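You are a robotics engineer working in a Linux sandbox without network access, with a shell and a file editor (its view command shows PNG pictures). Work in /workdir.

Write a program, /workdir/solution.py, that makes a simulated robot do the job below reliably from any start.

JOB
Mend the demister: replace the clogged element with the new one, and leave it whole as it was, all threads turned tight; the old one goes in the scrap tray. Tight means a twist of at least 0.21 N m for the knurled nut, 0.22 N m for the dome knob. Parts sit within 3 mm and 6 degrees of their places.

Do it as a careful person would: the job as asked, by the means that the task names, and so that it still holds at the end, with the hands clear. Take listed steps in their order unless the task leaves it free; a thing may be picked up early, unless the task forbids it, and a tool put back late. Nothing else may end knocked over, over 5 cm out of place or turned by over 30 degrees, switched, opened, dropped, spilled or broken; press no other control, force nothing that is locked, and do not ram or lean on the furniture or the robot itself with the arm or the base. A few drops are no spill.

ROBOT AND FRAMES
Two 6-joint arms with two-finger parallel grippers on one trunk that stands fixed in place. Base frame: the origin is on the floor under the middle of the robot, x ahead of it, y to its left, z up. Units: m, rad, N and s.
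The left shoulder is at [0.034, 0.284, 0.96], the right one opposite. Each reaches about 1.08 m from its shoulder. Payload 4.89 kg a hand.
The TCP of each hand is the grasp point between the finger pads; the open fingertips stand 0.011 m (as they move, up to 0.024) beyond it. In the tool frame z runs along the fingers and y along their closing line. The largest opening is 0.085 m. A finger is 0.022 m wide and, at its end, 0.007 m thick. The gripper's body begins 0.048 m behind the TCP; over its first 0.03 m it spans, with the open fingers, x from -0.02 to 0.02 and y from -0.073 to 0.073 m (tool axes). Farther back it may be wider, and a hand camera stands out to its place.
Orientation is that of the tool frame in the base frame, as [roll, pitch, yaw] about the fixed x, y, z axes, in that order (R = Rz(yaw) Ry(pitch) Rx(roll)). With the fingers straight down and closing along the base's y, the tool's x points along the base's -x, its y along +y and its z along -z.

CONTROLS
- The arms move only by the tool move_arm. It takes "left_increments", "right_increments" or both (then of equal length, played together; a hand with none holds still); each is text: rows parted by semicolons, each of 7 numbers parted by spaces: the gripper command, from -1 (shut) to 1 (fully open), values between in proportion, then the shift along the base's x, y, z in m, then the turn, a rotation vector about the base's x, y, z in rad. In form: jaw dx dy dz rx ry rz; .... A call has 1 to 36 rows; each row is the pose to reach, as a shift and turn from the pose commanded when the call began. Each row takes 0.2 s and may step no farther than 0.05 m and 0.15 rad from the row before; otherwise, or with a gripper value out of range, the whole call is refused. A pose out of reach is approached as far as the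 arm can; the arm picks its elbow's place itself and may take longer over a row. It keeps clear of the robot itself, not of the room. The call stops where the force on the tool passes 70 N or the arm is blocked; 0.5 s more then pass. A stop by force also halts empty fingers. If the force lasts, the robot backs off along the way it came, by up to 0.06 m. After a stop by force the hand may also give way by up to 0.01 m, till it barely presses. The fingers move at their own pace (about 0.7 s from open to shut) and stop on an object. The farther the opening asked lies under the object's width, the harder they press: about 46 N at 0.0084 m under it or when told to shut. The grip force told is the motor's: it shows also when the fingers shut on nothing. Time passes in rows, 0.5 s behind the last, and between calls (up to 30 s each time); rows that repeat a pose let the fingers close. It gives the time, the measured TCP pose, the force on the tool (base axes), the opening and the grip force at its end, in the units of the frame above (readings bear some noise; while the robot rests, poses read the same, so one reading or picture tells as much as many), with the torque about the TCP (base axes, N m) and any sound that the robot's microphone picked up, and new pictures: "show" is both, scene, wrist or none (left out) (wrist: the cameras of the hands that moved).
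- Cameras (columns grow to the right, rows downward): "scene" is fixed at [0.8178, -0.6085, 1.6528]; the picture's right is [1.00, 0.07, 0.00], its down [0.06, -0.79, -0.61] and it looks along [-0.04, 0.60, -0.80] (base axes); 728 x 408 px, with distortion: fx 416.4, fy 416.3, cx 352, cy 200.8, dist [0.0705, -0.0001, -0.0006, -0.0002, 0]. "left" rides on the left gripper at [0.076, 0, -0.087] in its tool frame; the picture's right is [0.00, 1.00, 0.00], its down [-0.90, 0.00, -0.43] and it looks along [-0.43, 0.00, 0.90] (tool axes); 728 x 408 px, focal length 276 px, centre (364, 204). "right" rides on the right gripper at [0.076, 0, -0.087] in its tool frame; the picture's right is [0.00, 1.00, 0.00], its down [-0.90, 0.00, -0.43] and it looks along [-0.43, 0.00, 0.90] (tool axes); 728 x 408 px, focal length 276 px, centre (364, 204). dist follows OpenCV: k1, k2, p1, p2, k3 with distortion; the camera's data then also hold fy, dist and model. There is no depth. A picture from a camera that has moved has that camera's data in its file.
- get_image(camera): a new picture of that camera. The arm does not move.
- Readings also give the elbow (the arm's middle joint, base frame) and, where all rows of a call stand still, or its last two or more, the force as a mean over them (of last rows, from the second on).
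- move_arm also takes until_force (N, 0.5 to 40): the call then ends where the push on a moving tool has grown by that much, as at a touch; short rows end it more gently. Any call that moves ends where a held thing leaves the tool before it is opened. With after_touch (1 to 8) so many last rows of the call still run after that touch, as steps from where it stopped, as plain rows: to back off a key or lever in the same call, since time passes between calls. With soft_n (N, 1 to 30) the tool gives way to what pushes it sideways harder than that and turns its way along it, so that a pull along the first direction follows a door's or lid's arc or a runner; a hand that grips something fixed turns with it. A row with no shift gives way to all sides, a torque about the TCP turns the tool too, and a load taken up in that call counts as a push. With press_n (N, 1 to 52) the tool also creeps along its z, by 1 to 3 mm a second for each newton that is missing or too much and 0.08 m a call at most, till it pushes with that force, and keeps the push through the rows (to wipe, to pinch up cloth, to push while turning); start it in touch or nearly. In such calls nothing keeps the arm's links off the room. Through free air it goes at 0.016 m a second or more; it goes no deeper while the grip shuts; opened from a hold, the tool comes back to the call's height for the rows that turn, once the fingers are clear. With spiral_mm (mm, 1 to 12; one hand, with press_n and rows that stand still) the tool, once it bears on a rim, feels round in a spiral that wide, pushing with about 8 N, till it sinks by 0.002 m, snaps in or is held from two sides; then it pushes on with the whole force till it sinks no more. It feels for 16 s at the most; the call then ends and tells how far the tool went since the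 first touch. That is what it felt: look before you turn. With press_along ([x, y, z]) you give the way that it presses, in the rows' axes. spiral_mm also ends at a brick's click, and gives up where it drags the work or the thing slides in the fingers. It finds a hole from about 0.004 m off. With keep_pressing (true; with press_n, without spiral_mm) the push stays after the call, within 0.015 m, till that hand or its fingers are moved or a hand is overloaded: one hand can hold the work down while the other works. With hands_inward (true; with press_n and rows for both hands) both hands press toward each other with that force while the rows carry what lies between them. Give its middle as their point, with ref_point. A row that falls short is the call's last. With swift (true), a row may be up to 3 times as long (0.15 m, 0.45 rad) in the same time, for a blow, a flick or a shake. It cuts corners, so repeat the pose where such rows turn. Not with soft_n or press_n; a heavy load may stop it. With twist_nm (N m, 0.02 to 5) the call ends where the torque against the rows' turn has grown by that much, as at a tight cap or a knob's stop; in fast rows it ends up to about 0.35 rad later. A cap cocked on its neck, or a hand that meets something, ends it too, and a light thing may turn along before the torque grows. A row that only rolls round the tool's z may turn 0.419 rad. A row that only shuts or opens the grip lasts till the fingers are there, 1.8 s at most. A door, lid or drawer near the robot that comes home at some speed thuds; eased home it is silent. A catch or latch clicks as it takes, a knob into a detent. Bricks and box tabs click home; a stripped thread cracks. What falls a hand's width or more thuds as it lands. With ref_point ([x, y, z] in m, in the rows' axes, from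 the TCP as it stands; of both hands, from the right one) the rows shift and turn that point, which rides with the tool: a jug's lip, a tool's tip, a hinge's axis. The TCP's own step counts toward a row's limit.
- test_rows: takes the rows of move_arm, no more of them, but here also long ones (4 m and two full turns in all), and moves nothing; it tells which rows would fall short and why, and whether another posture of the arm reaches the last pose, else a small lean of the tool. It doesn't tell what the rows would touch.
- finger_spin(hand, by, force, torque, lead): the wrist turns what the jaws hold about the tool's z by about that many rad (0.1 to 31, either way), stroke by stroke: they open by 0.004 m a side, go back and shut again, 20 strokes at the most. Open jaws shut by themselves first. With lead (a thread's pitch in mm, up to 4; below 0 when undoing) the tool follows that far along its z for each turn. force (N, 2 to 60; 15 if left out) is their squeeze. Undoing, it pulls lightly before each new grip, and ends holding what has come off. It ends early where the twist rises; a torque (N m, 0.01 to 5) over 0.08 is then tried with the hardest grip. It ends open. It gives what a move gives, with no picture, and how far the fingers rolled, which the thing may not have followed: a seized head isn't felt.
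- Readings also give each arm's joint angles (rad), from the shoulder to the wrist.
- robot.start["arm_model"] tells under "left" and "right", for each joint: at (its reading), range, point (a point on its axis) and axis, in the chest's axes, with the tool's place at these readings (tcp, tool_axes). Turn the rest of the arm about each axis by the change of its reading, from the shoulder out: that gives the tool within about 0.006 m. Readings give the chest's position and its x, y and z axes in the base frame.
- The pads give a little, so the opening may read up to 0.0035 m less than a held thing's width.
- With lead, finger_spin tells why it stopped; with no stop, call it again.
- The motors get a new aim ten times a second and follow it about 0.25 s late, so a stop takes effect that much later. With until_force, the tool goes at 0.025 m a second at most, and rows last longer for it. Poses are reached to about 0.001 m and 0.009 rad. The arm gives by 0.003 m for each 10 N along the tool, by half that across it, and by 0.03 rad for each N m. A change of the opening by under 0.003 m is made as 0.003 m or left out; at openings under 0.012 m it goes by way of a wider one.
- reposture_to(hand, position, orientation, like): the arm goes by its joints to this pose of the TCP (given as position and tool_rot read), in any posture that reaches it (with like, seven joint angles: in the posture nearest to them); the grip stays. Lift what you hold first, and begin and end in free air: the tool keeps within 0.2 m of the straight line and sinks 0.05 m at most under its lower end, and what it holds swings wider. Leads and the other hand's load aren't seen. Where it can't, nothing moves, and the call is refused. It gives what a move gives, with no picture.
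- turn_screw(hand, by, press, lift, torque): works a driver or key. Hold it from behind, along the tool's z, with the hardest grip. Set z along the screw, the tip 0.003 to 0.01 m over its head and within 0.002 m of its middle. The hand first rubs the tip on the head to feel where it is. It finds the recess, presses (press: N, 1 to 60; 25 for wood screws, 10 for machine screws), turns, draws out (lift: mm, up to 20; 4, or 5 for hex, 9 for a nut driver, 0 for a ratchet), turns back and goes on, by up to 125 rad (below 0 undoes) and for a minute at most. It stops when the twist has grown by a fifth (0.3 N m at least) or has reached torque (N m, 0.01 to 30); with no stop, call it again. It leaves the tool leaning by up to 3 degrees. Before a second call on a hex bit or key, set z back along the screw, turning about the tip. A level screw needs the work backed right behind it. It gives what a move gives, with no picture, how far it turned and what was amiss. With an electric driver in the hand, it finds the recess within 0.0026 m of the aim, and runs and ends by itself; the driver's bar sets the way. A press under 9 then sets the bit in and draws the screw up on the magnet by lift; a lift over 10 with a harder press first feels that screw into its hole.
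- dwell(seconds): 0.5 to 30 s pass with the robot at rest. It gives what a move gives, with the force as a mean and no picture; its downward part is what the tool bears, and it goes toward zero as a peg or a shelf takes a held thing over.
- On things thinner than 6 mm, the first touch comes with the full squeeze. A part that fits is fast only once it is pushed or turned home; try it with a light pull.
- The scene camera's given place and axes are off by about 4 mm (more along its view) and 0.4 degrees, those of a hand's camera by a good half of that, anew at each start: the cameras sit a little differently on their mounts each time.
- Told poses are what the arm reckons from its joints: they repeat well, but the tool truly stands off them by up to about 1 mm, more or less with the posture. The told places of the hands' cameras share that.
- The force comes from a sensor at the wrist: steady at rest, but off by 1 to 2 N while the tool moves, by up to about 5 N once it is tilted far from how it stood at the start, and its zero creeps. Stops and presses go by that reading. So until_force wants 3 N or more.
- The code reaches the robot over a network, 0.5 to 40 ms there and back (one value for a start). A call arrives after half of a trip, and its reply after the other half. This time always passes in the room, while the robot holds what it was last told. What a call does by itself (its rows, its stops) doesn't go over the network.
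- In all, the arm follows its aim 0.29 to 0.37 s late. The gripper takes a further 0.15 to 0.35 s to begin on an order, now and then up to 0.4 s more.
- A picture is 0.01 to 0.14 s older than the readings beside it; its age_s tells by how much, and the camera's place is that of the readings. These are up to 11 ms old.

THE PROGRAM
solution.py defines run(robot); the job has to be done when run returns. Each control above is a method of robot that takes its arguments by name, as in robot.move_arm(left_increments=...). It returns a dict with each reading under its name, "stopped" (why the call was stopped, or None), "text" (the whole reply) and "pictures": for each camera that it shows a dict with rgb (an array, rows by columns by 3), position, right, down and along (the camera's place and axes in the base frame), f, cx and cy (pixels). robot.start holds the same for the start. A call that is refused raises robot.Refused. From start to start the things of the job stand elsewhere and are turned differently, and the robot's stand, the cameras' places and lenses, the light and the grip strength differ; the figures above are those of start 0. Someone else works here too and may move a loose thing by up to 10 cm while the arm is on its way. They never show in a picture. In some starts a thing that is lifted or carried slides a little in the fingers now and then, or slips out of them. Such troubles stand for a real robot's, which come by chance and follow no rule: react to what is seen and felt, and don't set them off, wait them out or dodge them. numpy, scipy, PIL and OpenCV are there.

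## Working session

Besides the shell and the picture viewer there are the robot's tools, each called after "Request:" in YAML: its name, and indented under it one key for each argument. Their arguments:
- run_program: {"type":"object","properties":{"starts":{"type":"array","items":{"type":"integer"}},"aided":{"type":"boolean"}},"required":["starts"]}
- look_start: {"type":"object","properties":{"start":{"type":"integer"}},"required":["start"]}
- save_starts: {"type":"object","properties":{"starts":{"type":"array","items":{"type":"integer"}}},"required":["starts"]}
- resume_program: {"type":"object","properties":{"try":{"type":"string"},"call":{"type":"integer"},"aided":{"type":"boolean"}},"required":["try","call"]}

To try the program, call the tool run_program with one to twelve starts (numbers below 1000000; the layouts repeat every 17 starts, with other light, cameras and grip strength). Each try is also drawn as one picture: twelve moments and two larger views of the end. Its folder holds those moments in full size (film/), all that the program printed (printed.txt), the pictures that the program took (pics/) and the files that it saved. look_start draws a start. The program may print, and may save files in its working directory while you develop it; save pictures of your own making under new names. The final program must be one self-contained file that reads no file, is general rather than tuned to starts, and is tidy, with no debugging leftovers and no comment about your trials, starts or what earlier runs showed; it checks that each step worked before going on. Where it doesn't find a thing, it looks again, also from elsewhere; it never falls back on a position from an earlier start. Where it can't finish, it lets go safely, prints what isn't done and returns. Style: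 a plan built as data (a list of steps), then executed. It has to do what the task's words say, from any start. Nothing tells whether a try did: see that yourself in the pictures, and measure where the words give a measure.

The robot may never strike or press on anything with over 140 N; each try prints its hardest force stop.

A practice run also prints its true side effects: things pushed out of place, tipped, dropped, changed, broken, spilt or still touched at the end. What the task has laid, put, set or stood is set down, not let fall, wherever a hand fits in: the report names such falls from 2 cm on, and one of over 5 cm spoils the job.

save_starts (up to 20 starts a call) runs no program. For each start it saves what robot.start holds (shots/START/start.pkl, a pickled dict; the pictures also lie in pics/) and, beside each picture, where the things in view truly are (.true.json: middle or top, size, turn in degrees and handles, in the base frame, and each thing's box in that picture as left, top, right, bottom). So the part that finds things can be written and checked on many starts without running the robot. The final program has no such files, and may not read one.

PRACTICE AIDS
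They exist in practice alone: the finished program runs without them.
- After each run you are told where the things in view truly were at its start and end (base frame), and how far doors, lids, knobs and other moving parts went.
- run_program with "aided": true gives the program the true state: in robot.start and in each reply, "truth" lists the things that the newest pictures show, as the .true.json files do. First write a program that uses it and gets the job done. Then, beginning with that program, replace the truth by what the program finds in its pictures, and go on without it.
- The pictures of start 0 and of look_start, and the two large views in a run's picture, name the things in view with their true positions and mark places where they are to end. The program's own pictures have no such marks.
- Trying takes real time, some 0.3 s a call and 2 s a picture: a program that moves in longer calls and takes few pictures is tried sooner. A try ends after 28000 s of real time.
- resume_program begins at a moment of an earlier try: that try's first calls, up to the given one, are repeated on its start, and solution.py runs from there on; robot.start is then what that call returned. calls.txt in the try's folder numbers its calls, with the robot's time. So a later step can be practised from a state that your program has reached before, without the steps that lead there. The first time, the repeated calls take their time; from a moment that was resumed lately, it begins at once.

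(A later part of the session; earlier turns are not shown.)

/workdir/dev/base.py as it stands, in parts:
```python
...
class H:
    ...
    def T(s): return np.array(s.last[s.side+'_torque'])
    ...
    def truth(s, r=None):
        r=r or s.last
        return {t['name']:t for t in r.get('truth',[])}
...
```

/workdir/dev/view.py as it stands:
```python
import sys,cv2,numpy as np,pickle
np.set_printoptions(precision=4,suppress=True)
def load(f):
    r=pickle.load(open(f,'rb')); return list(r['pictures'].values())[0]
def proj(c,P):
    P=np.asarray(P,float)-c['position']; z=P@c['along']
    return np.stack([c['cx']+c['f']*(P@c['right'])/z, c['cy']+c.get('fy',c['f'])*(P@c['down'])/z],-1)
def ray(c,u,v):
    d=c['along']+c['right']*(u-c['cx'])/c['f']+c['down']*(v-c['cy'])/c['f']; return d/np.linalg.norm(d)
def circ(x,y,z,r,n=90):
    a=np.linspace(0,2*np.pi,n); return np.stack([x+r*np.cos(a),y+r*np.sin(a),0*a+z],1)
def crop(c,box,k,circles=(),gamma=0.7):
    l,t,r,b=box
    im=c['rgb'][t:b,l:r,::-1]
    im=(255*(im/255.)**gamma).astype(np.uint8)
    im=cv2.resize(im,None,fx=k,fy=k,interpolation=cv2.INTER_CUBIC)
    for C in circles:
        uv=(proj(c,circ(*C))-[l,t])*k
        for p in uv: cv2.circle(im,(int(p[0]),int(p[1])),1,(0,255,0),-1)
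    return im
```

View /workdir/pics/m.png

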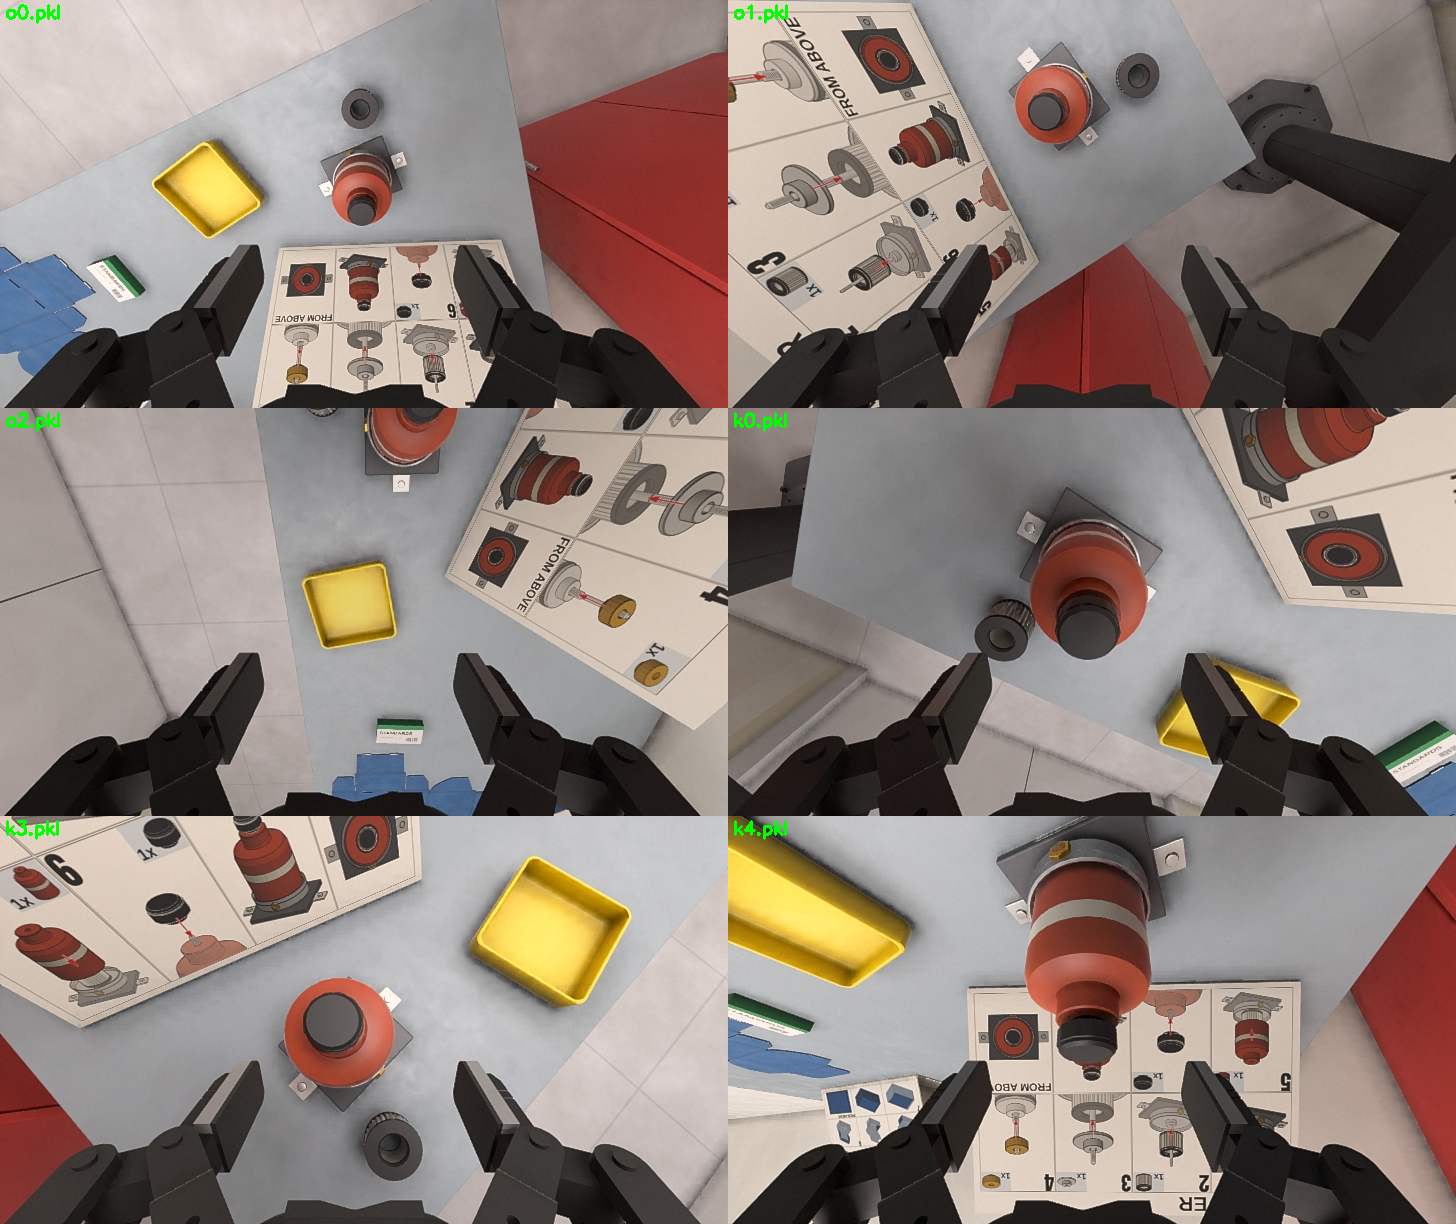

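View /workdir/pics/m2.png

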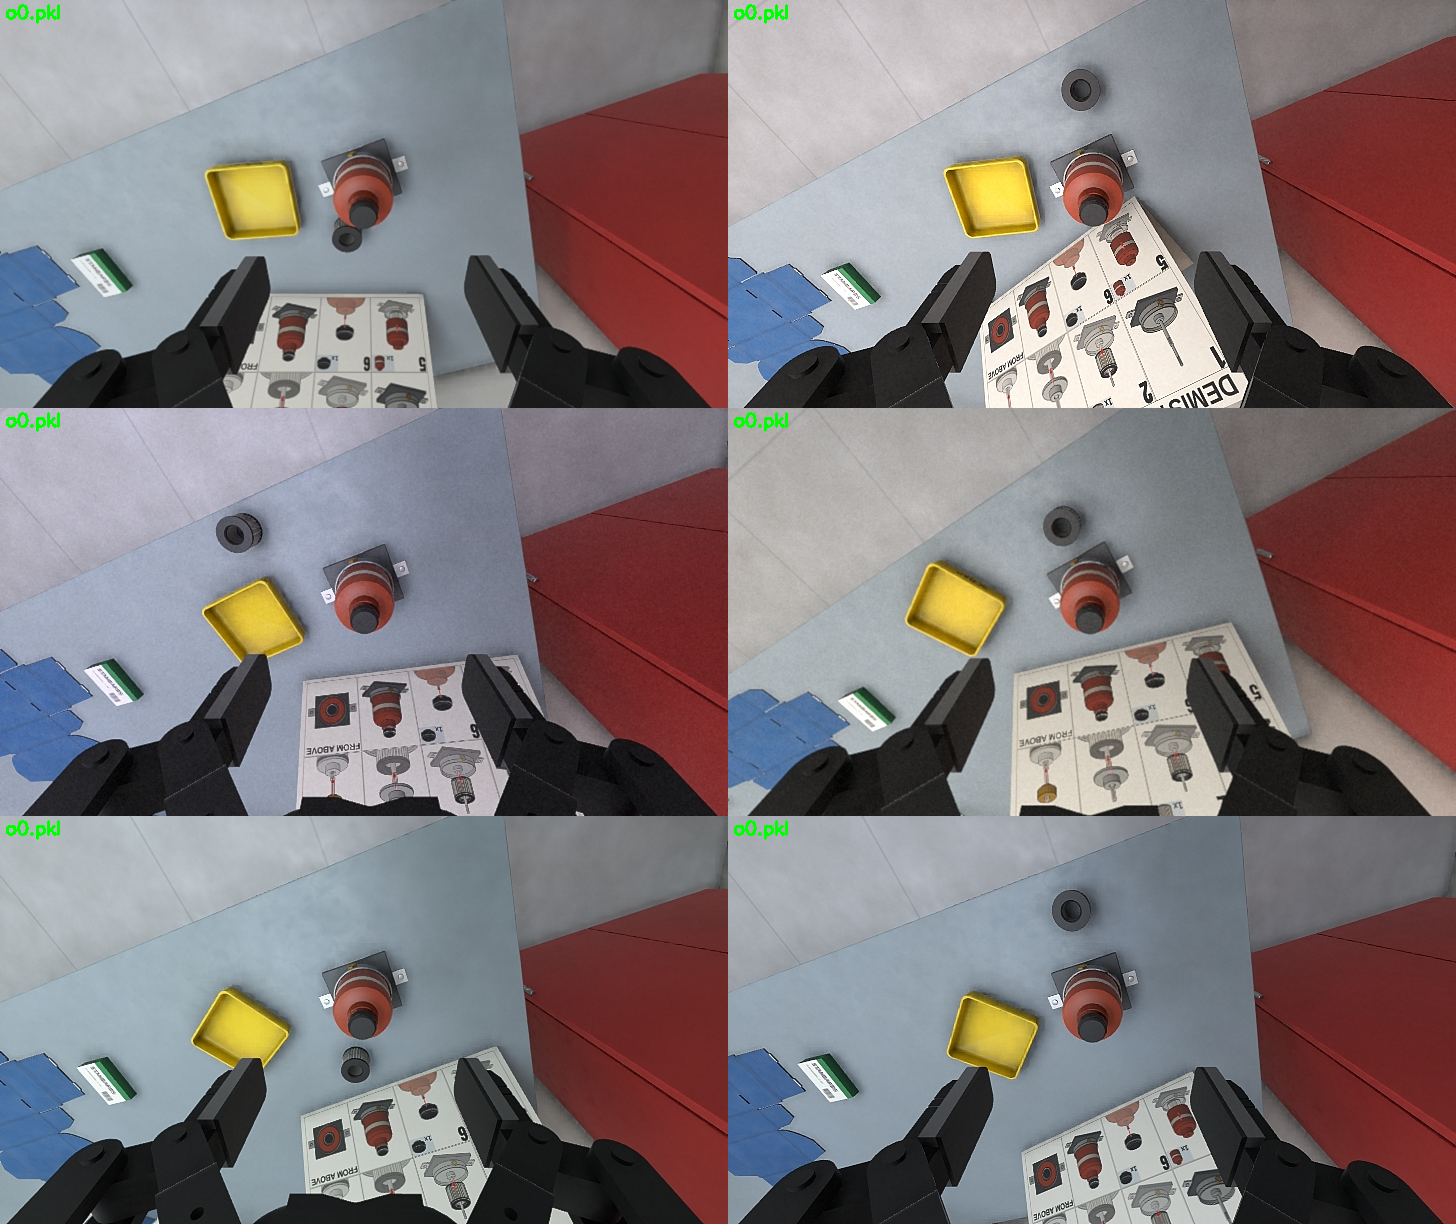

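```bash
cd /workdir; python3 -c "
import sys; sys.path.insert(0,'dev')
from view import *
a=crop(load('runs/006_start24/k4.pkl'),(270,0,450,280),4,gamma=0.55)
b=crop(load('runs/002_start2/a5.pkl'),(270,70,450,350),4,gamma=0.55)
cv2.imwrite('pics/m.png',np.hstack([a,b]))
R='runs/005_start2/'
a=crop(load(R+'p1.pkl'),(300,170,420,300),5,gamma=0.7)
b=crop(load(R+'p7.pkl'),(300,170,420,300),5,gamma=0.7)
c=crop(load(R+'p2.pkl'),(300,170,420,300),5,gamma=0.7)
d=crop(load(R+'p8.pkl'),(300,170,420,300),5,gamma=0.7)
cv2.imwrite('pics/m2.png',np.vstack([np.hstack([a,b]),np.hstack([c,d])]))
"
```

```text
(no output)
```

View /workdir/pics/m.png

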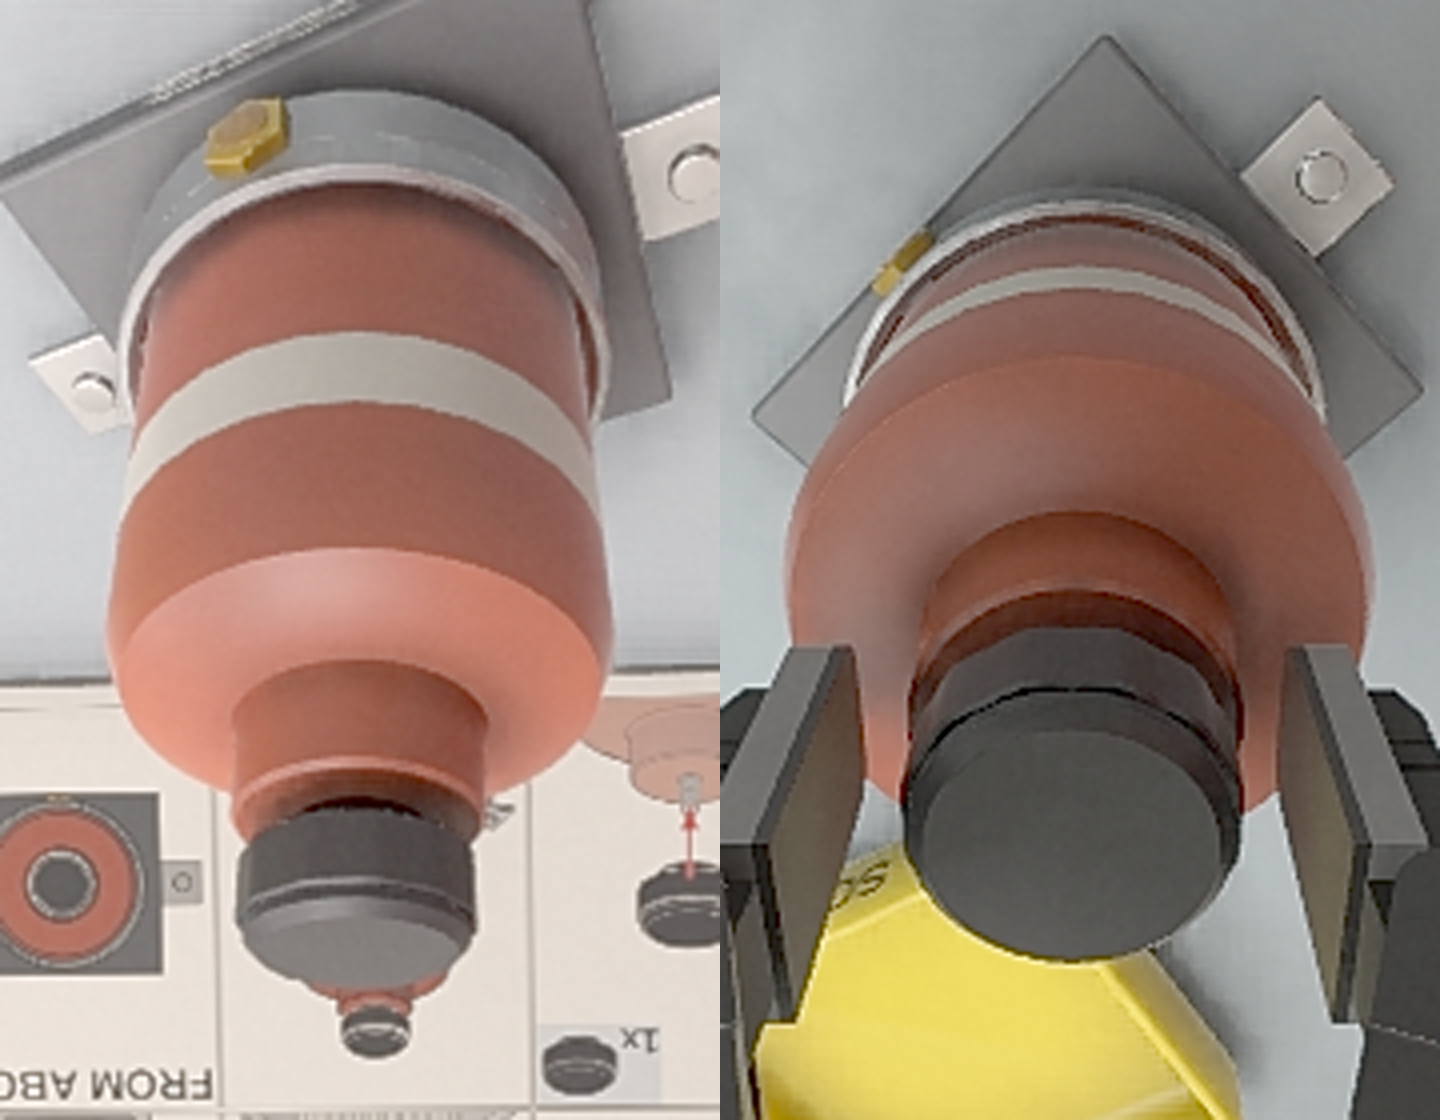

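View /workdir/pics/m2.png

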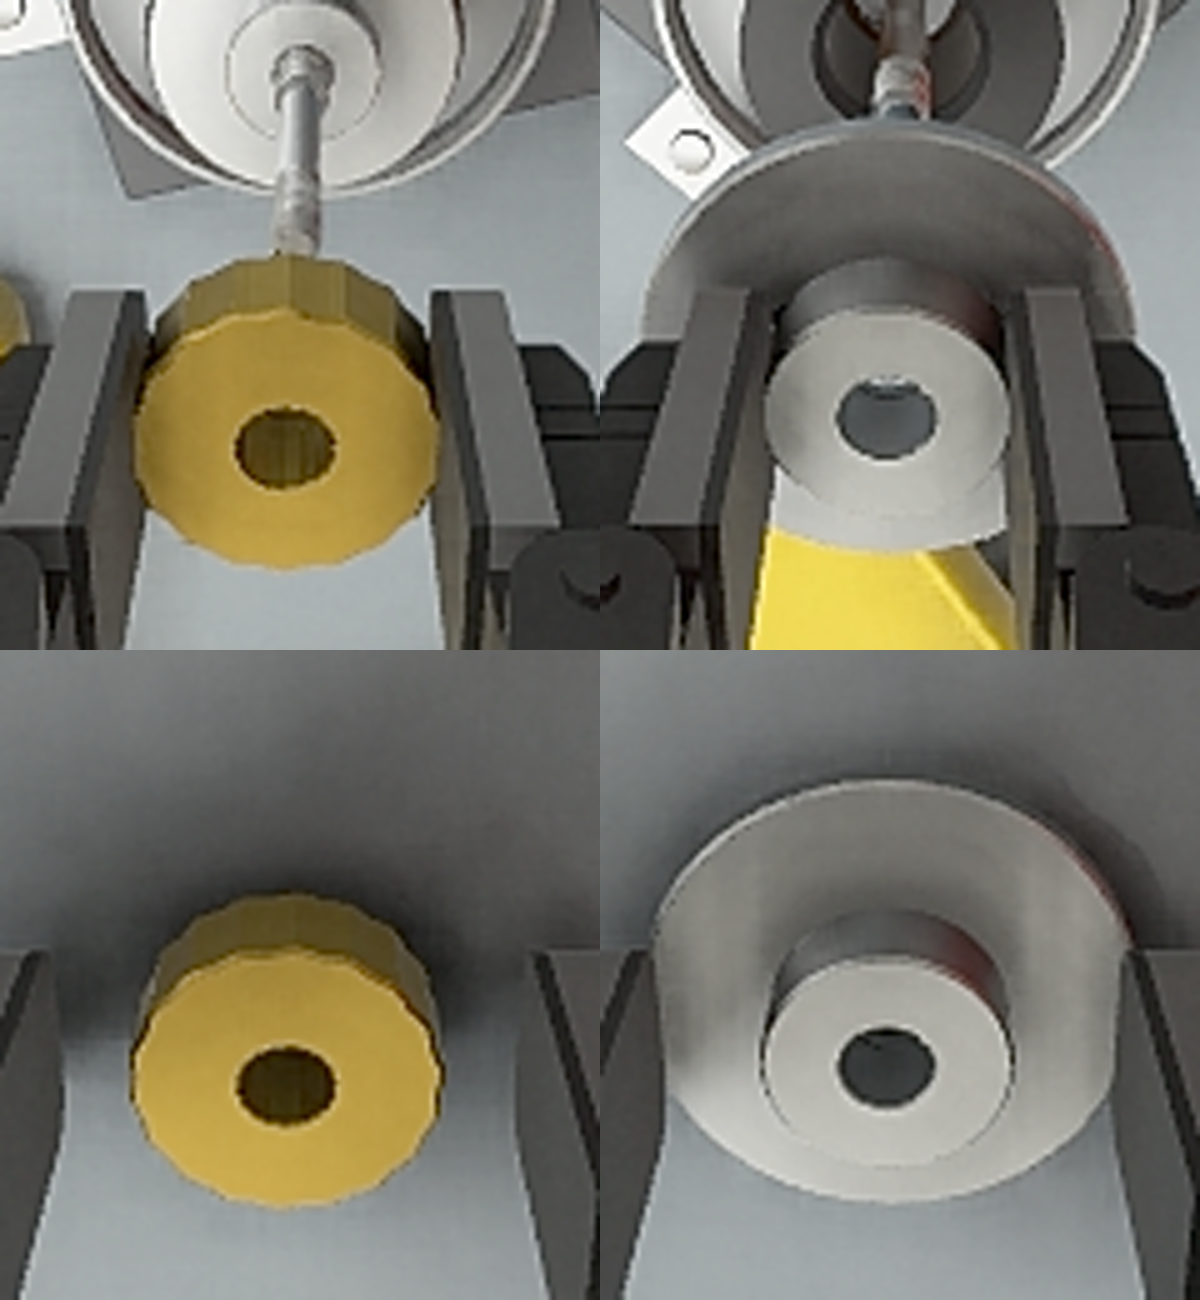

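```bash
cd /workdir; mkdir -p src; cat > src/a_head.py <<'EOF'
"""Mend the demister: strip it, swap its element, and build it up again.

The right hand does the work; the left one is drawn back out of its way.
All lengths are in m, angles in rad, forces in N, in the robot's base frame.
"""
from dataclasses import dataclass

import cv2
import numpy as np
from scipy import ndimage
from scipy.spatial.transform import Rotation

UP = np.array([0.0, 0.0, 1.0])


class Trouble(Exception):
    """A step could not be done."""


def unit(v):
    return v / np.linalg.norm(v, axis=-1, keepdims=True)


def turn(rotvec):
    return Rotation.from_rotvec(rotvec).as_matrix()


def rotvec_of(matrix):
    return Rotation.from_matrix(matrix).as_rotvec()


def heading(angle):
    return np.array([np.cos(angle), np.sin(angle), 0.0])


def flat(v):
    return np.asarray(v, float) * [1.0, 1.0, 0.0]


def at_height(point, z):
    return np.array([point[0], point[1], z])


def across(axis):
    """Two unit vectors at right angles to an axis and to each other."""
    first = unit(np.cross(axis, [0.0, 1.0, 0.0] if abs(axis[1]) < 0.9 else [1.0, 0.0, 0.0]))
    return first, np.cross(axis, first)


EOF
cat > src/b_parts.py <<'EOF'
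# ---------------------------------------------------------------- the parts

@dataclass(frozen=True)
class Shape:
    """A turned part. Pairs are (radius, height over its foot)."""
    profile: tuple      # the outer line, from the foot up
    rings: tuple        # circles that show as edges

    @property
    def height(self):
        return self.profile[-1][1]

    @property
    def radius(self):
        return max(r for r, _ in self.profile)

    def radius_at(self, z):
        r, h = np.array(self.profile).T
        return np.interp(z, h + 1e-9 * np.arange(len(h)), r, left=-1.0, right=-1.0)


def stacked(*layers):
    """One shape out of (shape, height of its foot) layers."""
    def lifted(field):
        return tuple((r, h + z) for shape, z in layers for r, h in getattr(shape, field))
    return Shape(lifted("profile"), lifted("rings"))


DOME = Shape(((0.042, 0.0), (0.042, 0.072), (0.020, 0.082), (0.020, 0.099), (0.019, 0.100)),
             ((0.042, 0.032), (0.042, 0.044), (0.042, 0.072), (0.020, 0.082), (0.0195, 0.0995), (0.004, 0.100)))
KNOB = Shape(((0.010, 0.0), (0.010, 0.003), (0.0177, 0.003), (0.0177, 0.015), (0.017, 0.015), (0.017, 0.018), (0.0155, 0.021)),
             ((0.0177, 0.003), (0.0177, 0.015), (0.0155, 0.021)))
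NUT = Shape(((0.0085, 0.0), (0.0085, 0.004), (0.0143, 0.004), (0.0143, 0.015)),
            ((0.0143, 0.004), (0.0143, 0.015), (0.0047, 0.015)))
PLATE = Shape(((0.025, 0.0), (0.025, 0.003), (0.012, 0.003), (0.012, 0.014)),
              ((0.025, 0.003), (0.012, 0.003), (0.012, 0.014), (0.0047, 0.014)))
ELEMENT = Shape(((0.026, 0.0), (0.026, 0.044)),
                ((0.026, 0.0), (0.026, 0.044), (0.014, 0.044)))
CLOSED = stacked((DOME, 0.0), (KNOB, DOME.height))


EOF
cat > src/c_vision.py <<'EOF'
# ---------------------------------------------------------------- pictures

def tip_reach(width):
    """How far the fingertips stand beyond the TCP at this opening."""
    return np.sqrt(0.0571 ** 2 - (0.0376 - (0.085 - width) / 2) ** 2) - 0.032


class View:
    """A picture with its camera. The mount is the camera's true shift and turn off its told place."""

    def __init__(self, picture, mount=None, hand=None):
        self.picture = picture
        self.rgb = cv2.GaussianBlur(picture["rgb"].astype(np.float32), (0, 0), 0.6)
        self.size = self.rgb.shape[:2]
        self.hand = hand
        u, _, vt = np.linalg.svd(np.column_stack([picture[k] for k in ("right", "down", "along")]))
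        self.told = np.array(picture["position"], float), u @ vt
        self.set_mount(np.zeros(6) if mount is None else mount)

    def set_mount(self, mount):
        self.mount = mount
        self.position, self.axes = self.placed(mount)
        self.blocked = self.gripper_mask()

    def placed(self, mount):
        position, axes = self.told
        return position + axes @ mount[:3], axes @ turn(mount[3:])

    def project(self, points, mount=None):
        position, axes = (self.position, self.axes) if mount is None else self.placed(mount)
        p, lens = (points - position) @ axes, self.picture
        depth = np.maximum(p[..., 2], 1e-3)
        x, y = np.clip(p[..., 0] / depth, -9, 9), np.clip(p[..., 1] / depth, -9, 9)
        if lens.get("dist") is not None:
            k1, k2, p1, p2, k3 = lens["dist"]
            r2 = x * x + y * y
            gain = 1 + r2 * (k1 + r2 * (k2 + r2 * k3))
            x, y = (x * gain + 2 * p1 * x * y + p2 * (r2 + 2 * x * x),
                    y * gain + 2 * p2 * x * y + p1 * (r2 + 2 * y * y))
        return np.stack([lens["cx"] - 0.5 + lens["f"] * x,
                         lens["cy"] - 0.5 + lens.get("fy", lens["f"]) * y], -1)

    def gripper_mask(self):
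        """The pixels that the camera's own gripper covers."""
        mask = np.zeros(self.size, np.uint8)
        if self.hand is not None:
            tcp, axes, width = self.hand
            half, tip = width / 2, tip_reach(width)
            # Each solid is a list of slices: half its depth in x, then y and z, in tool axes.
            finger = [[(0.012, half - 0.0003, tip + 0.001), (0.012, half + 0.009, tip + 0.001),
                       (0.012, half - 0.0003, tip - 0.039), (0.012, half + 0.009, tip - 0.039)],
                      [(0.008, half + 0.004, tip - 0.012), (0.008, half + 0.017, tip - 0.015),
                       (0.015, half + 0.004, tip - 0.04), (0.015, half + 0.03, tip - 0.036)],
                      [(0.02, half - 0.001, tip - 0.04), (0.02, half + 0.032, tip - 0.038),
                       (0.02, 0.006, -0.075), (0.02, half + 0.048, -0.08)]]
            palm = [(0.022, -0.02, -0.046), (0.022, 0.02, -0.046), (0.04, -0.035, -0.08), (0.04, 0.035, -0.08)]
            for solid in [palm] + finger + [[(x, -y, z) for x, y, z in part] for part in finger]:
                corners = np.array([(s * x, y, z) for x, y, z in solid for s in (-1, 1)])
                pixels = np.round(self.project(tcp + corners @ axes.T)).astype(np.int32)
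                cv2.fillConvexPoly(mask, cv2.convexHull(pixels), 1)
        return mask > 0

    def shows(self, pixels, margin=2):
        """Which of these pixels lie in the picture and clear of the gripper."""
        u, v = np.round(pixels[..., 0]).astype(int), np.round(pixels[..., 1]).astype(int)
        rows, columns = self.size
        inside = (u >= margin) & (u < columns - margin) & (v >= margin) & (v < rows - margin)
        return inside & ~self.blocked[np.clip(v, 0, rows - 1), np.clip(u, 0, columns - 1)]

    def read(self, pixels, image=None):
        """The values of the picture, or of an image made from it, at these pixels."""
        image = self.rgb if image is None else image
        where = pixels.reshape(-1, 2).astype(np.float32)
        padded = np.resize(where, (-(-len(where) // 1000), 1000, 2))
        values = cv2.remap(image, padded, None, cv2.INTER_LINEAR, borderMode=cv2.BORDER_REPLICATE)
        return values.reshape((-1,) + image.shape[2:])[:len(where)].reshape(pixels.shape[:-1] + image.shape[2:])


def hidden(shape, foot, axis, points, eye):
    """Which points a part hides from the eye."""
    steps = np.geomspace(0.001, 0.15, 36)[:, None, None]
    along = points + steps * unit(eye - points) - foot
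    z = along @ axis
    off = np.linalg.norm(along - z[..., None] * axis, axis=-1)
    return (off < shape.radius_at(z) - 1e-4).any(0)


def outline(shape, foot, axis, view):
    """Points on the edges that a part shows in a view, their pixels, and the edges' normals there."""
    e1, e2 = across(axis)
    pixel = np.linalg.norm(foot + axis * shape.height - view.position) / view.picture["f"]
    points, tangents = [], []
    for r, z in shape.rings:
        a = np.linspace(0, 2 * np.pi, int(np.clip(2.5 * r / pixel, 24, 120)), endpoint=False)[:, None]
        points.append(foot + z * axis + r * (np.cos(a) * e1 + np.sin(a) * e2))
        tangents.append(np.cos(a) * e2 - np.sin(a) * e1)
    eye = view.position - foot
    eye = eye - (eye @ axis) * axis
    for (r, low), (r_top, high) in zip(shape.profile, shape.profile[1:]):
        if r == r_top and high - low > 0.008 and np.linalg.norm(eye) > 1.3 * r:
            a = np.arccos(r / np.linalg.norm(eye))
            z = np.linspace(low + 0.002, high - 0.002, int((high - low) / 0.003))[:, None]
            for side in (-a, a):
                points.append(foot + z * axis + r * turn(side * axis) @ unit(eye))
                tangents.append(np.tile(axis, (len(z), 1)))
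    points, tangents = np.vstack(points), np.vstack(tangents)
    pixels = view.project(points)
    run = unit(view.project(points + 1e-4 * tangents) - pixels + 1e-12)
    seen = view.shows(pixels, 6) & ~hidden(shape, foot, axis, points, view.position)
    return points[seen], pixels[seen], run[seen] @ [[0.0, 1.0], [-1.0, 0.0]]


def nearest_edges(view, pixels, normals, reach):
    """For each pixel: how far along its normal the best edge lies, and that edge's contrast."""
    offsets = np.arange(-reach - 1.0, reach + 1.01, 0.5)
    line = pixels[:, None] + offsets[:, None] * normals[:, None]
    run = (normals @ [[0.0, -1.0], [1.0, 0.0]])[:, None]
    colour = sum(view.read(line + k * run) for k in (-1.2, 0.0, 1.2)) / 3
    slope = np.linalg.norm(colour[:, 2:] - colour[:, :-2], axis=-1)
    left, middle, right = slope[:, :-2], slope[:, 1:-1], slope[:, 2:]
    offsets = offsets[2:-2]
    merit = np.sqrt(middle) * np.exp(-0.5 * (offsets / (0.8 * reach)) ** 2)
    merit *= (middle >= left) & (middle >= right) & view.shows(line[:, 2:-2])
    best = np.arange(len(pixels)), merit.argmax(1)
    bend = np.minimum(left[best] - 2 * middle[best] + right[best], -1e-6)
    return offsets[best[1]] + 0.25 * (left[best] - right[best]) / bend, middle[best] * (merit[best] > 0)


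@dataclass
class Fit:
    foot: np.ndarray
    axis: np.ndarray
    mount: np.ndarray
    support: float      # the share of the outline that lies on an edge of the picture


def fit(shape, views, foot, axis=UP, shifts=(), turns=(), mount_spread=None, reaches=(4, 3, 2, 1.5, 1.5)):
    """Lay a part's outline on the edges of some views.

    The part may move along `shifts` and turn about its middle by `turns`; their lengths tell how
    much is to be expected. With `mount_spread` the camera's mount is fitted too.
    """
    rows = [np.r_[s, np.zeros(9)] for s in shifts] + [np.r_[np.zeros(3), t, np.zeros(6)] for t in turns]
    if mount_spread is not None:
        rows += [np.r_[np.zeros(6), m] for m in np.diag(mount_spread)]
    freedom, amount = np.array(rows), np.zeros(len(rows))
    foot0, axis0, mount0 = np.array(foot, float), np.array(axis, float), views[0].mount
    middle = foot0 + axis0 * shape.height * 0.8

    def moved(points, amount):
        x = amount @ freedom
        return middle + x[:3] + (points - middle) @ turn(x[3:6]).T

    def misses(found, amount):
        mount = None if mount_spread is None else mount0 + (amount @ freedom)[6:]
        return np.concatenate([((view.project(moved(points, amount), mount) - edge) * normals).sum(1)
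                               for view, points, edge, normals in found])

    support = 0.0
    for reach in reaches:
        found, contrasts = [], []
        for view in views:
            points, pixels, normals = outline(shape, foot, axis, view)
            if len(points) >= 20:
                offset, contrast = nearest_edges(view, pixels, normals, reach)
                x = amount @ freedom
                at_rest = middle + (points - middle - x[:3]) @ turn(x[3:6])
                found.append((view, at_rest, pixels + offset[:, None] * normals, normals))
                contrasts.append(contrast)
        if not found:
            return Fit(np.array(foot, float), axis, mount0, 0.0)
        contrast = np.concatenate(contrasts)
        for _ in range(3):
            miss = misses(found, amount)
            slope = np.column_stack([(misses(found, amount + 1e-3 * e) - miss) / 1e-3 for e in np.eye(len(amount))])
            weight = contrast ** 2 / (contrast ** 2 + 8.0 ** 2) / (1 + (miss / (0.3 * reach)) ** 2)
            amount = amount - np.linalg.solve(slope.T @ (slope * weight[:, None]) + np.eye(len(amount)),
                                              slope.T @ (weight * miss) + amount)
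        x = amount @ freedom
        foot, axis = moved(foot0, amount), turn(x[3:6]) @ axis0
        support = float(np.mean((np.abs(misses(found, amount)) < 0.9) & (contrast > 4.0)))
        if mount_spread is not None:
            for view in views:
                view.set_mount(mount0 + x[6:])
    return Fit(foot, axis, views[0].mount, support)


EOF
cat > dev/vt.py <<'EOF'
import sys,pickle,glob,json,os,time
import numpy as np, cv2
np.set_printoptions(precision=4,suppress=True,linewidth=200)
for f in sorted(glob.glob('/workdir/src/*.py')): exec(compile(open(f).read(),f,'exec'))
def loadv(f,mount=None):
    r=pickle.load(open(f,'rb')); name,p=list(r['pictures'].items())[0]
    hand=(r['p'],r['R'],r['w']) if name!='scene' and 'p' in r else None
    v=View(p,mount,hand); v.truth={t['name']:t for t in r.get('truth',[])}; return v
def draw(v,items=(),box=None,k=1,mask=False,gamma=0.75):
    l,t,r,b=box or (0,0,728,408)
    im=v.picture['rgb'][:,:,::-1].copy()
    im=(255*(im/255.)**gamma).astype(np.uint8)
    if mask: im[v.blocked,2]=np.clip(im[v.blocked,2].astype(int)+70,0,255)
    im=cv2.resize(im[t:b,l:r],None,fx=k,fy=k,interpolation=cv2.INTER_CUBIC)
    for shape,foot,axis in items:
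        for p in (outline(shape,np.array(foot),np.array(axis),v)[1]+0.5-[l,t])*k: cv2.circle(im,(int(p[0]),int(p[1])),1 if k>2 else 0,(0,255,0),-1)
    return im
def grid(ims,cols,out='/workdir/pics/m.png'):
    ims=list(ims)
    while len(ims)%cols: ims.append(np.zeros_like(ims[0]))
    cv2.imwrite(out,np.vstack([np.hstack(ims[i:i+cols]) for i in range(0,len(ims),cols)]))
EOF
cat > dev/t1.py <<'EOF'
exec(open('/workdir/dev/vt.py').read())
MS=np.array([.003]*3+[.005]*3)
out={}
for d in sorted(glob.glob('runs/006_*')):
    vs=[loadv(f'{d}/k{i}.pkl') for i in range(5)]
    c=np.array(vs[0].truth['filter dome']['centre']); foot=c-[0,0,0.05]
    t=time.time()
    F=fit(CLOSED,vs,foot,shifts=np.eye(3)*0.01,mount_spread=MS,reaches=(10,8,6,4,3,2,2,1.5,1.5))
    print(d,(F.foot-foot)*1000,F.mount*1000,'%.2f'%F.support,'%.1fs'%(time.time()-t))
    out[d]=(F.foot,F.mount)
    if d.endswith('24'): grid([draw(v,[(CLOSED,F.foot,UP)],(250,0,480,280),2,True) for v in vs],3); grid([draw(vs[0],mask=True),draw(loadv('runs/005_start2/p1.pkl',np.array([.003,0,0,0,0,0])),mask=True)],1,'pics/m2.png')
pickle.dump(out,open('dev/cal.pkl','wb'))
EOF
python3 dev/t1.py
```

```text
runs/006_start17 [ 0.5685 -0.2508 -0.275 ] [ -1.6834  -7.7543   3.7927 -29.1432   3.5248  -0.6047] 0.53 0.2s
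runs/006_start18 [ 0.5027 -1.2589 -1.7888] [ -0.2962  -1.3942  -3.2435 -13.612    1.7196   1.6579] 0.57 0.2s
runs/006_start20 [-0.885  -1.3007 -1.216 ] [  0.321   -4.7431   0.9344 -17.3085  -1.8814   3.8098] 0.53 0.3s
runs/006_start21 [-0.8348  0.8169 -0.899 ] [ -1.1681  -3.9878   4.7803 -16.5663  -1.9089   2.515 ] 0.60 0.3s
runs/006_start22 [-1.5487 -0.3309 -0.3667] [ -1.7504  -3.6976  -0.431  -16.6087   0.4759   1.0784] 0.56 0.2s
runs/006_start23 [-0.3104 -1.0431 -1.3055] [ -0.5015  -3.1402   0.7324 -15.6283  -0.5064   1.0574] 0.57 0.3s
runs/006_start24 [ 0.9547 -0.7798 -1.7824] [  2.1413  -2.4117  -0.5067 -13.8253   1.2677   1.8567] 0.60 0.3s
runs/006_start25 [ 0.7139  2.0242 -1.3627] [  0.1575  -3.9618   4.1547 -17.5129  -2.173    1.3997] 0.59 0.2s
runs/006_start26 [-0.3722 -0.2871 -1.5336] [  1.9245  -4.0237   3.7691 -11.7558  -8.5259   3.5961] 0.48 0.2s
runs/006_start27 [ 1.3107 -0.2322 -1.1089] [ -2.472   -2.7755   0.5288 -20.1822   7.7699  -5.2855] 0.58 0.3s
runs/006_start28 [ 0.4835 -0.4746 -1.081 ] [  0.376   -4.117    0.2238 -16.588    0.3402   1.864 ] 0.54 0.2s
runs/006_start30 [ 0.4509 -0.0991 -1.9639] [  1.6413  -1.5273  -2.017  -16.6855  -1.328    1.0009] 0.60 0.2s
```

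View /workdir/pics/m.png

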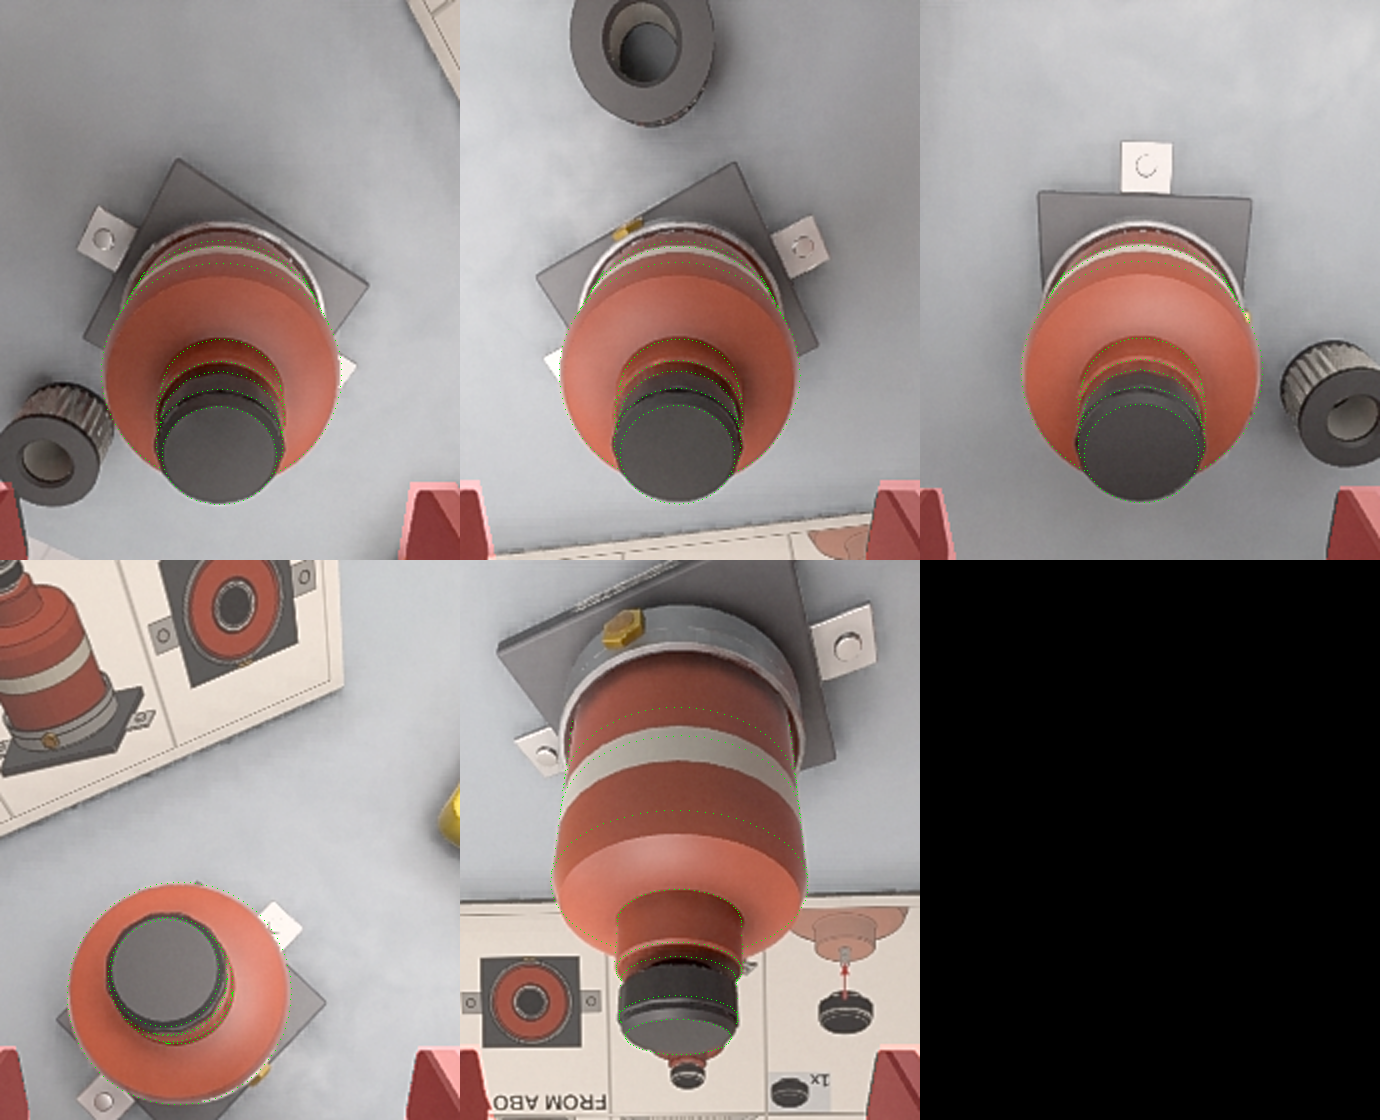

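View /workdir/pics/m2.png

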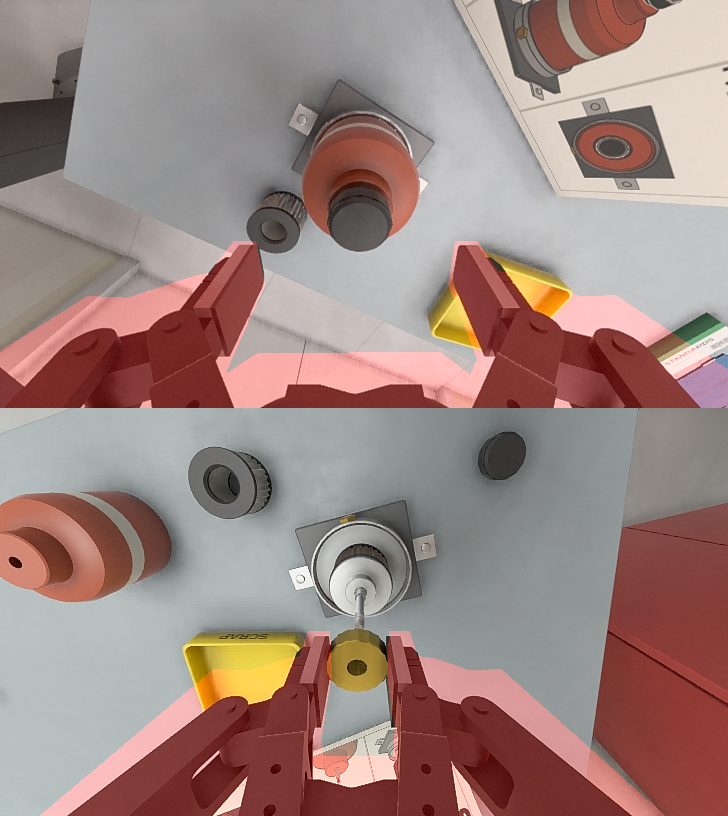

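```bash
cd /workdir; cat > dev/t2.py <<'EOF'
exec(open('/workdir/dev/vt.py').read())
from scipy.optimize import least_squares
MS=np.array([.003]*3+[.005]*3)
rings=[(0.0422,0.040),(0.0422,0.052),(0.0395,0.078),(0.020,0.083),(0.0195,0.0995),(0.0177,0.1035),(0.0177,0.115),(0.0155,0.121),(0.042,0.070)]
def mk(rings):
    return Shape(((0.042,0),(0.042,rings[8][1]),rings[2],rings[3],(0.02,0.099),(0.019,0.1),(0.01,0.1),(0.01,rings[5][1]),rings[5],rings[6],(0.017,0.115),(0.017,0.118),rings[7]),tuple(rings))
D=[]
for d in sorted(glob.glob('runs/006_*')):
    vs=[loadv(f'{d}/k{i}.pkl') for i in range(5)]
    c=np.array(vs[0].truth['filter dome']['centre']); D.append([vs,c-[0,0,0.05],c-[0,0,0.05]])
for it in range(7):
    S=mk(rings); S=Shape(S.profile,S.rings[:8])
    obs=[]
    for e in D:
        vs=e[0]
        for v in vs: v.set_mount(np.zeros(6))
        F=fit(S,vs,e[2],shifts=np.eye(3)*0.01,mount_spread=MS,reaches=(10,8,6,4,3,2,2,1.5,1.5)); e[1]=F.foot; e.append(F)
        for v in vs:
            for k,rg in enumerate(rings[:8]):
                s1=Shape(S.profile,(rg,))
                P,px,n=outline(s1,F.foot,UP,v)
                m=np.abs(P[:,2]-F.foot[2]-rg[1])<1e-7
                if m.sum()<3: continue
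                P,px,n=P[m],px[m],n[m]
                o,c=nearest_edges(v,px,n,3 if it<3 else 2)
                rad=unit(flat(P-F.foot))
                Jr=((v.project(P+1e-4*rad)-px)*n).sum(1)/1e-4; Jz=((v.project(P+1e-4*UP)-px)*n).sum(1)/1e-4
                obs.append(np.c_[np.full(len(o),k),Jr,Jz,o,c])
    O=np.vstack(obs)
    for k in range(8):
        o=O[O[:,0]==k]; w=o[:,4]**2/(o[:,4]**2+64); x=np.zeros(2)
        for _ in range(10):
            r=o[:,3]-o[:,1:3]@x; ww=w/(1+(r/0.6)**2)
            x=np.linalg.solve(o[:,1:3].T@(o[:,1:3]*ww[:,None])+np.eye(2)*1e6,o[:,1:3].T@(ww*o[:,3]))
        if k==7: x[1]=0
        rings[k]=(rings[k][0]+x[0],rings[k][1]+x[1])
        if it==6: print(k,np.array(rings[k])*1000,'n',len(o),'med|r| %.2f'%np.median(abs(r)),'contrast %.0f'%np.median(o[:,4]))
    print(it,np.mean([e[-1].mount for e in D],0)*1000,np.mean([e[-1].support for e in D]))
for e in D: print((e[-1].foot-e[2])*1000,e[-1].mount*1000,e[-1].support)
e=D[6]; grid([draw(v,[(S,e[1],UP)],(280,10,440,280),3,True) for v in (e[0][1],e[0][3],e[0][4])],3)
EOF
python3 dev/t2.py
```

```text
0 [ -0.481   -3.6472   0.235  -14.1197   2.0209  -1.3855] 0.7164063879285406
1 [ -0.3505  -3.0322   0.0798 -11.7486   1.5992  -2.6336] 0.8608856957956822
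2 [-0.3328 -2.6346  0.0612 -9.8885  1.4963 -2.4595] 0.8668025205858488
3 [-0.3109 -2.367   0.0898 -8.5447  1.3686 -2.294 ] 0.8686656366383585
4 [-0.3074 -2.1774  0.1519 -7.5939  1.3408 -2.1272] 0.8703177677816728
5 [-0.3065 -2.0511  0.2067 -6.9521  1.3275 -2.0525] 0.8721507303196252
0 [42.3814 39.7177] n 2261 med|r| 0.19 contrast 48
1 [42.1366 53.5594] n 2184 med|r| 0.16 contrast 47
2 [39.3159 77.6795] n 6212 med|r| 0.21 contrast 30
3 [21.1133 82.8352] n 2742 med|r| 0.12 contrast 25
4 [19.1581 99.9698] n 2775 med|r| 0.19 contrast 25
5 [ 17.8535 105.22  ] n 1934 med|r| 0.37 contrast 15
6 [ 18.0923 116.4705] n 4013 med|r| 0.34 contrast 35
7 [ 15.2909 121.    ] n 4107 med|r| 0.31 contrast 27
6 [-0.3021 -1.9617  0.2505 -6.513   1.3007 -1.9627] 0.8724666331358127
[ 0.4495 -0.3299 -1.2555] [-1.2906 -4.1988  1.4709 -1.5852  0.9457  6.6831] 0.8663282571912013
[ 0.5912 -1.2795 -1.458 ] [-0.6126 -0.0227 -3.8429 -7.2443  3.9562 -3.609 ] 0.870843989769821
[-0.8544 -1.2582 -1.7436] [ 0.2966 -3.6912  0.7969 -9.0644 -1.447   0.6727] 0.8668639053254438
[-0.8441  0.8363 -0.7872] [-1.0204 -2.3277  4.5571 -7.1547 -2.3369  0.7909] 0.9023879346459992
[-1.5448 -0.3501 -0.8361] [-1.6363 -2.4487 -0.5642 -7.5448  0.1349 -1.2533] 0.8636363636363636
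[-0.2631 -1.0871 -1.5235] [-0.4128 -1.5064  0.5488 -5.1903 -1.4502  0.8625] 0.8770595690747782
[ 0.9818 -0.7427 -1.3824] [ 1.4798 -0.4014 -1.3796 -3.6807  5.9539 -7.427 ] 0.881406183820415
[ 0.7108  2.0507 -0.9744] [-0.0421 -2.3519  3.5789 -9.6196 -0.6026 -2.4826] 0.8896349139739824
[-0.4301 -0.0138 -0.9396] [ 0.0393 -3.8697  1.3498 -9.5772  2.7952 -4.6151] 0.8356569497253908
[ 1.4857 -0.3065 -1.7984] [-2.3391 -0.5579 -0.8347 -4.0341  7.0176 -7.3243] 0.8825710754017305
[ 0.6119 -0.5048 -1.3624] [ 0.2209 -2.6751 -0.2142 -7.1684  1.6822 -2.2086] 0.8520559559135227
[ 0.4717 -0.1225 -1.6136] [ 1.6914  0.5108 -2.461  -6.2917 -1.0407 -3.6422] 0.8811544991511036
```

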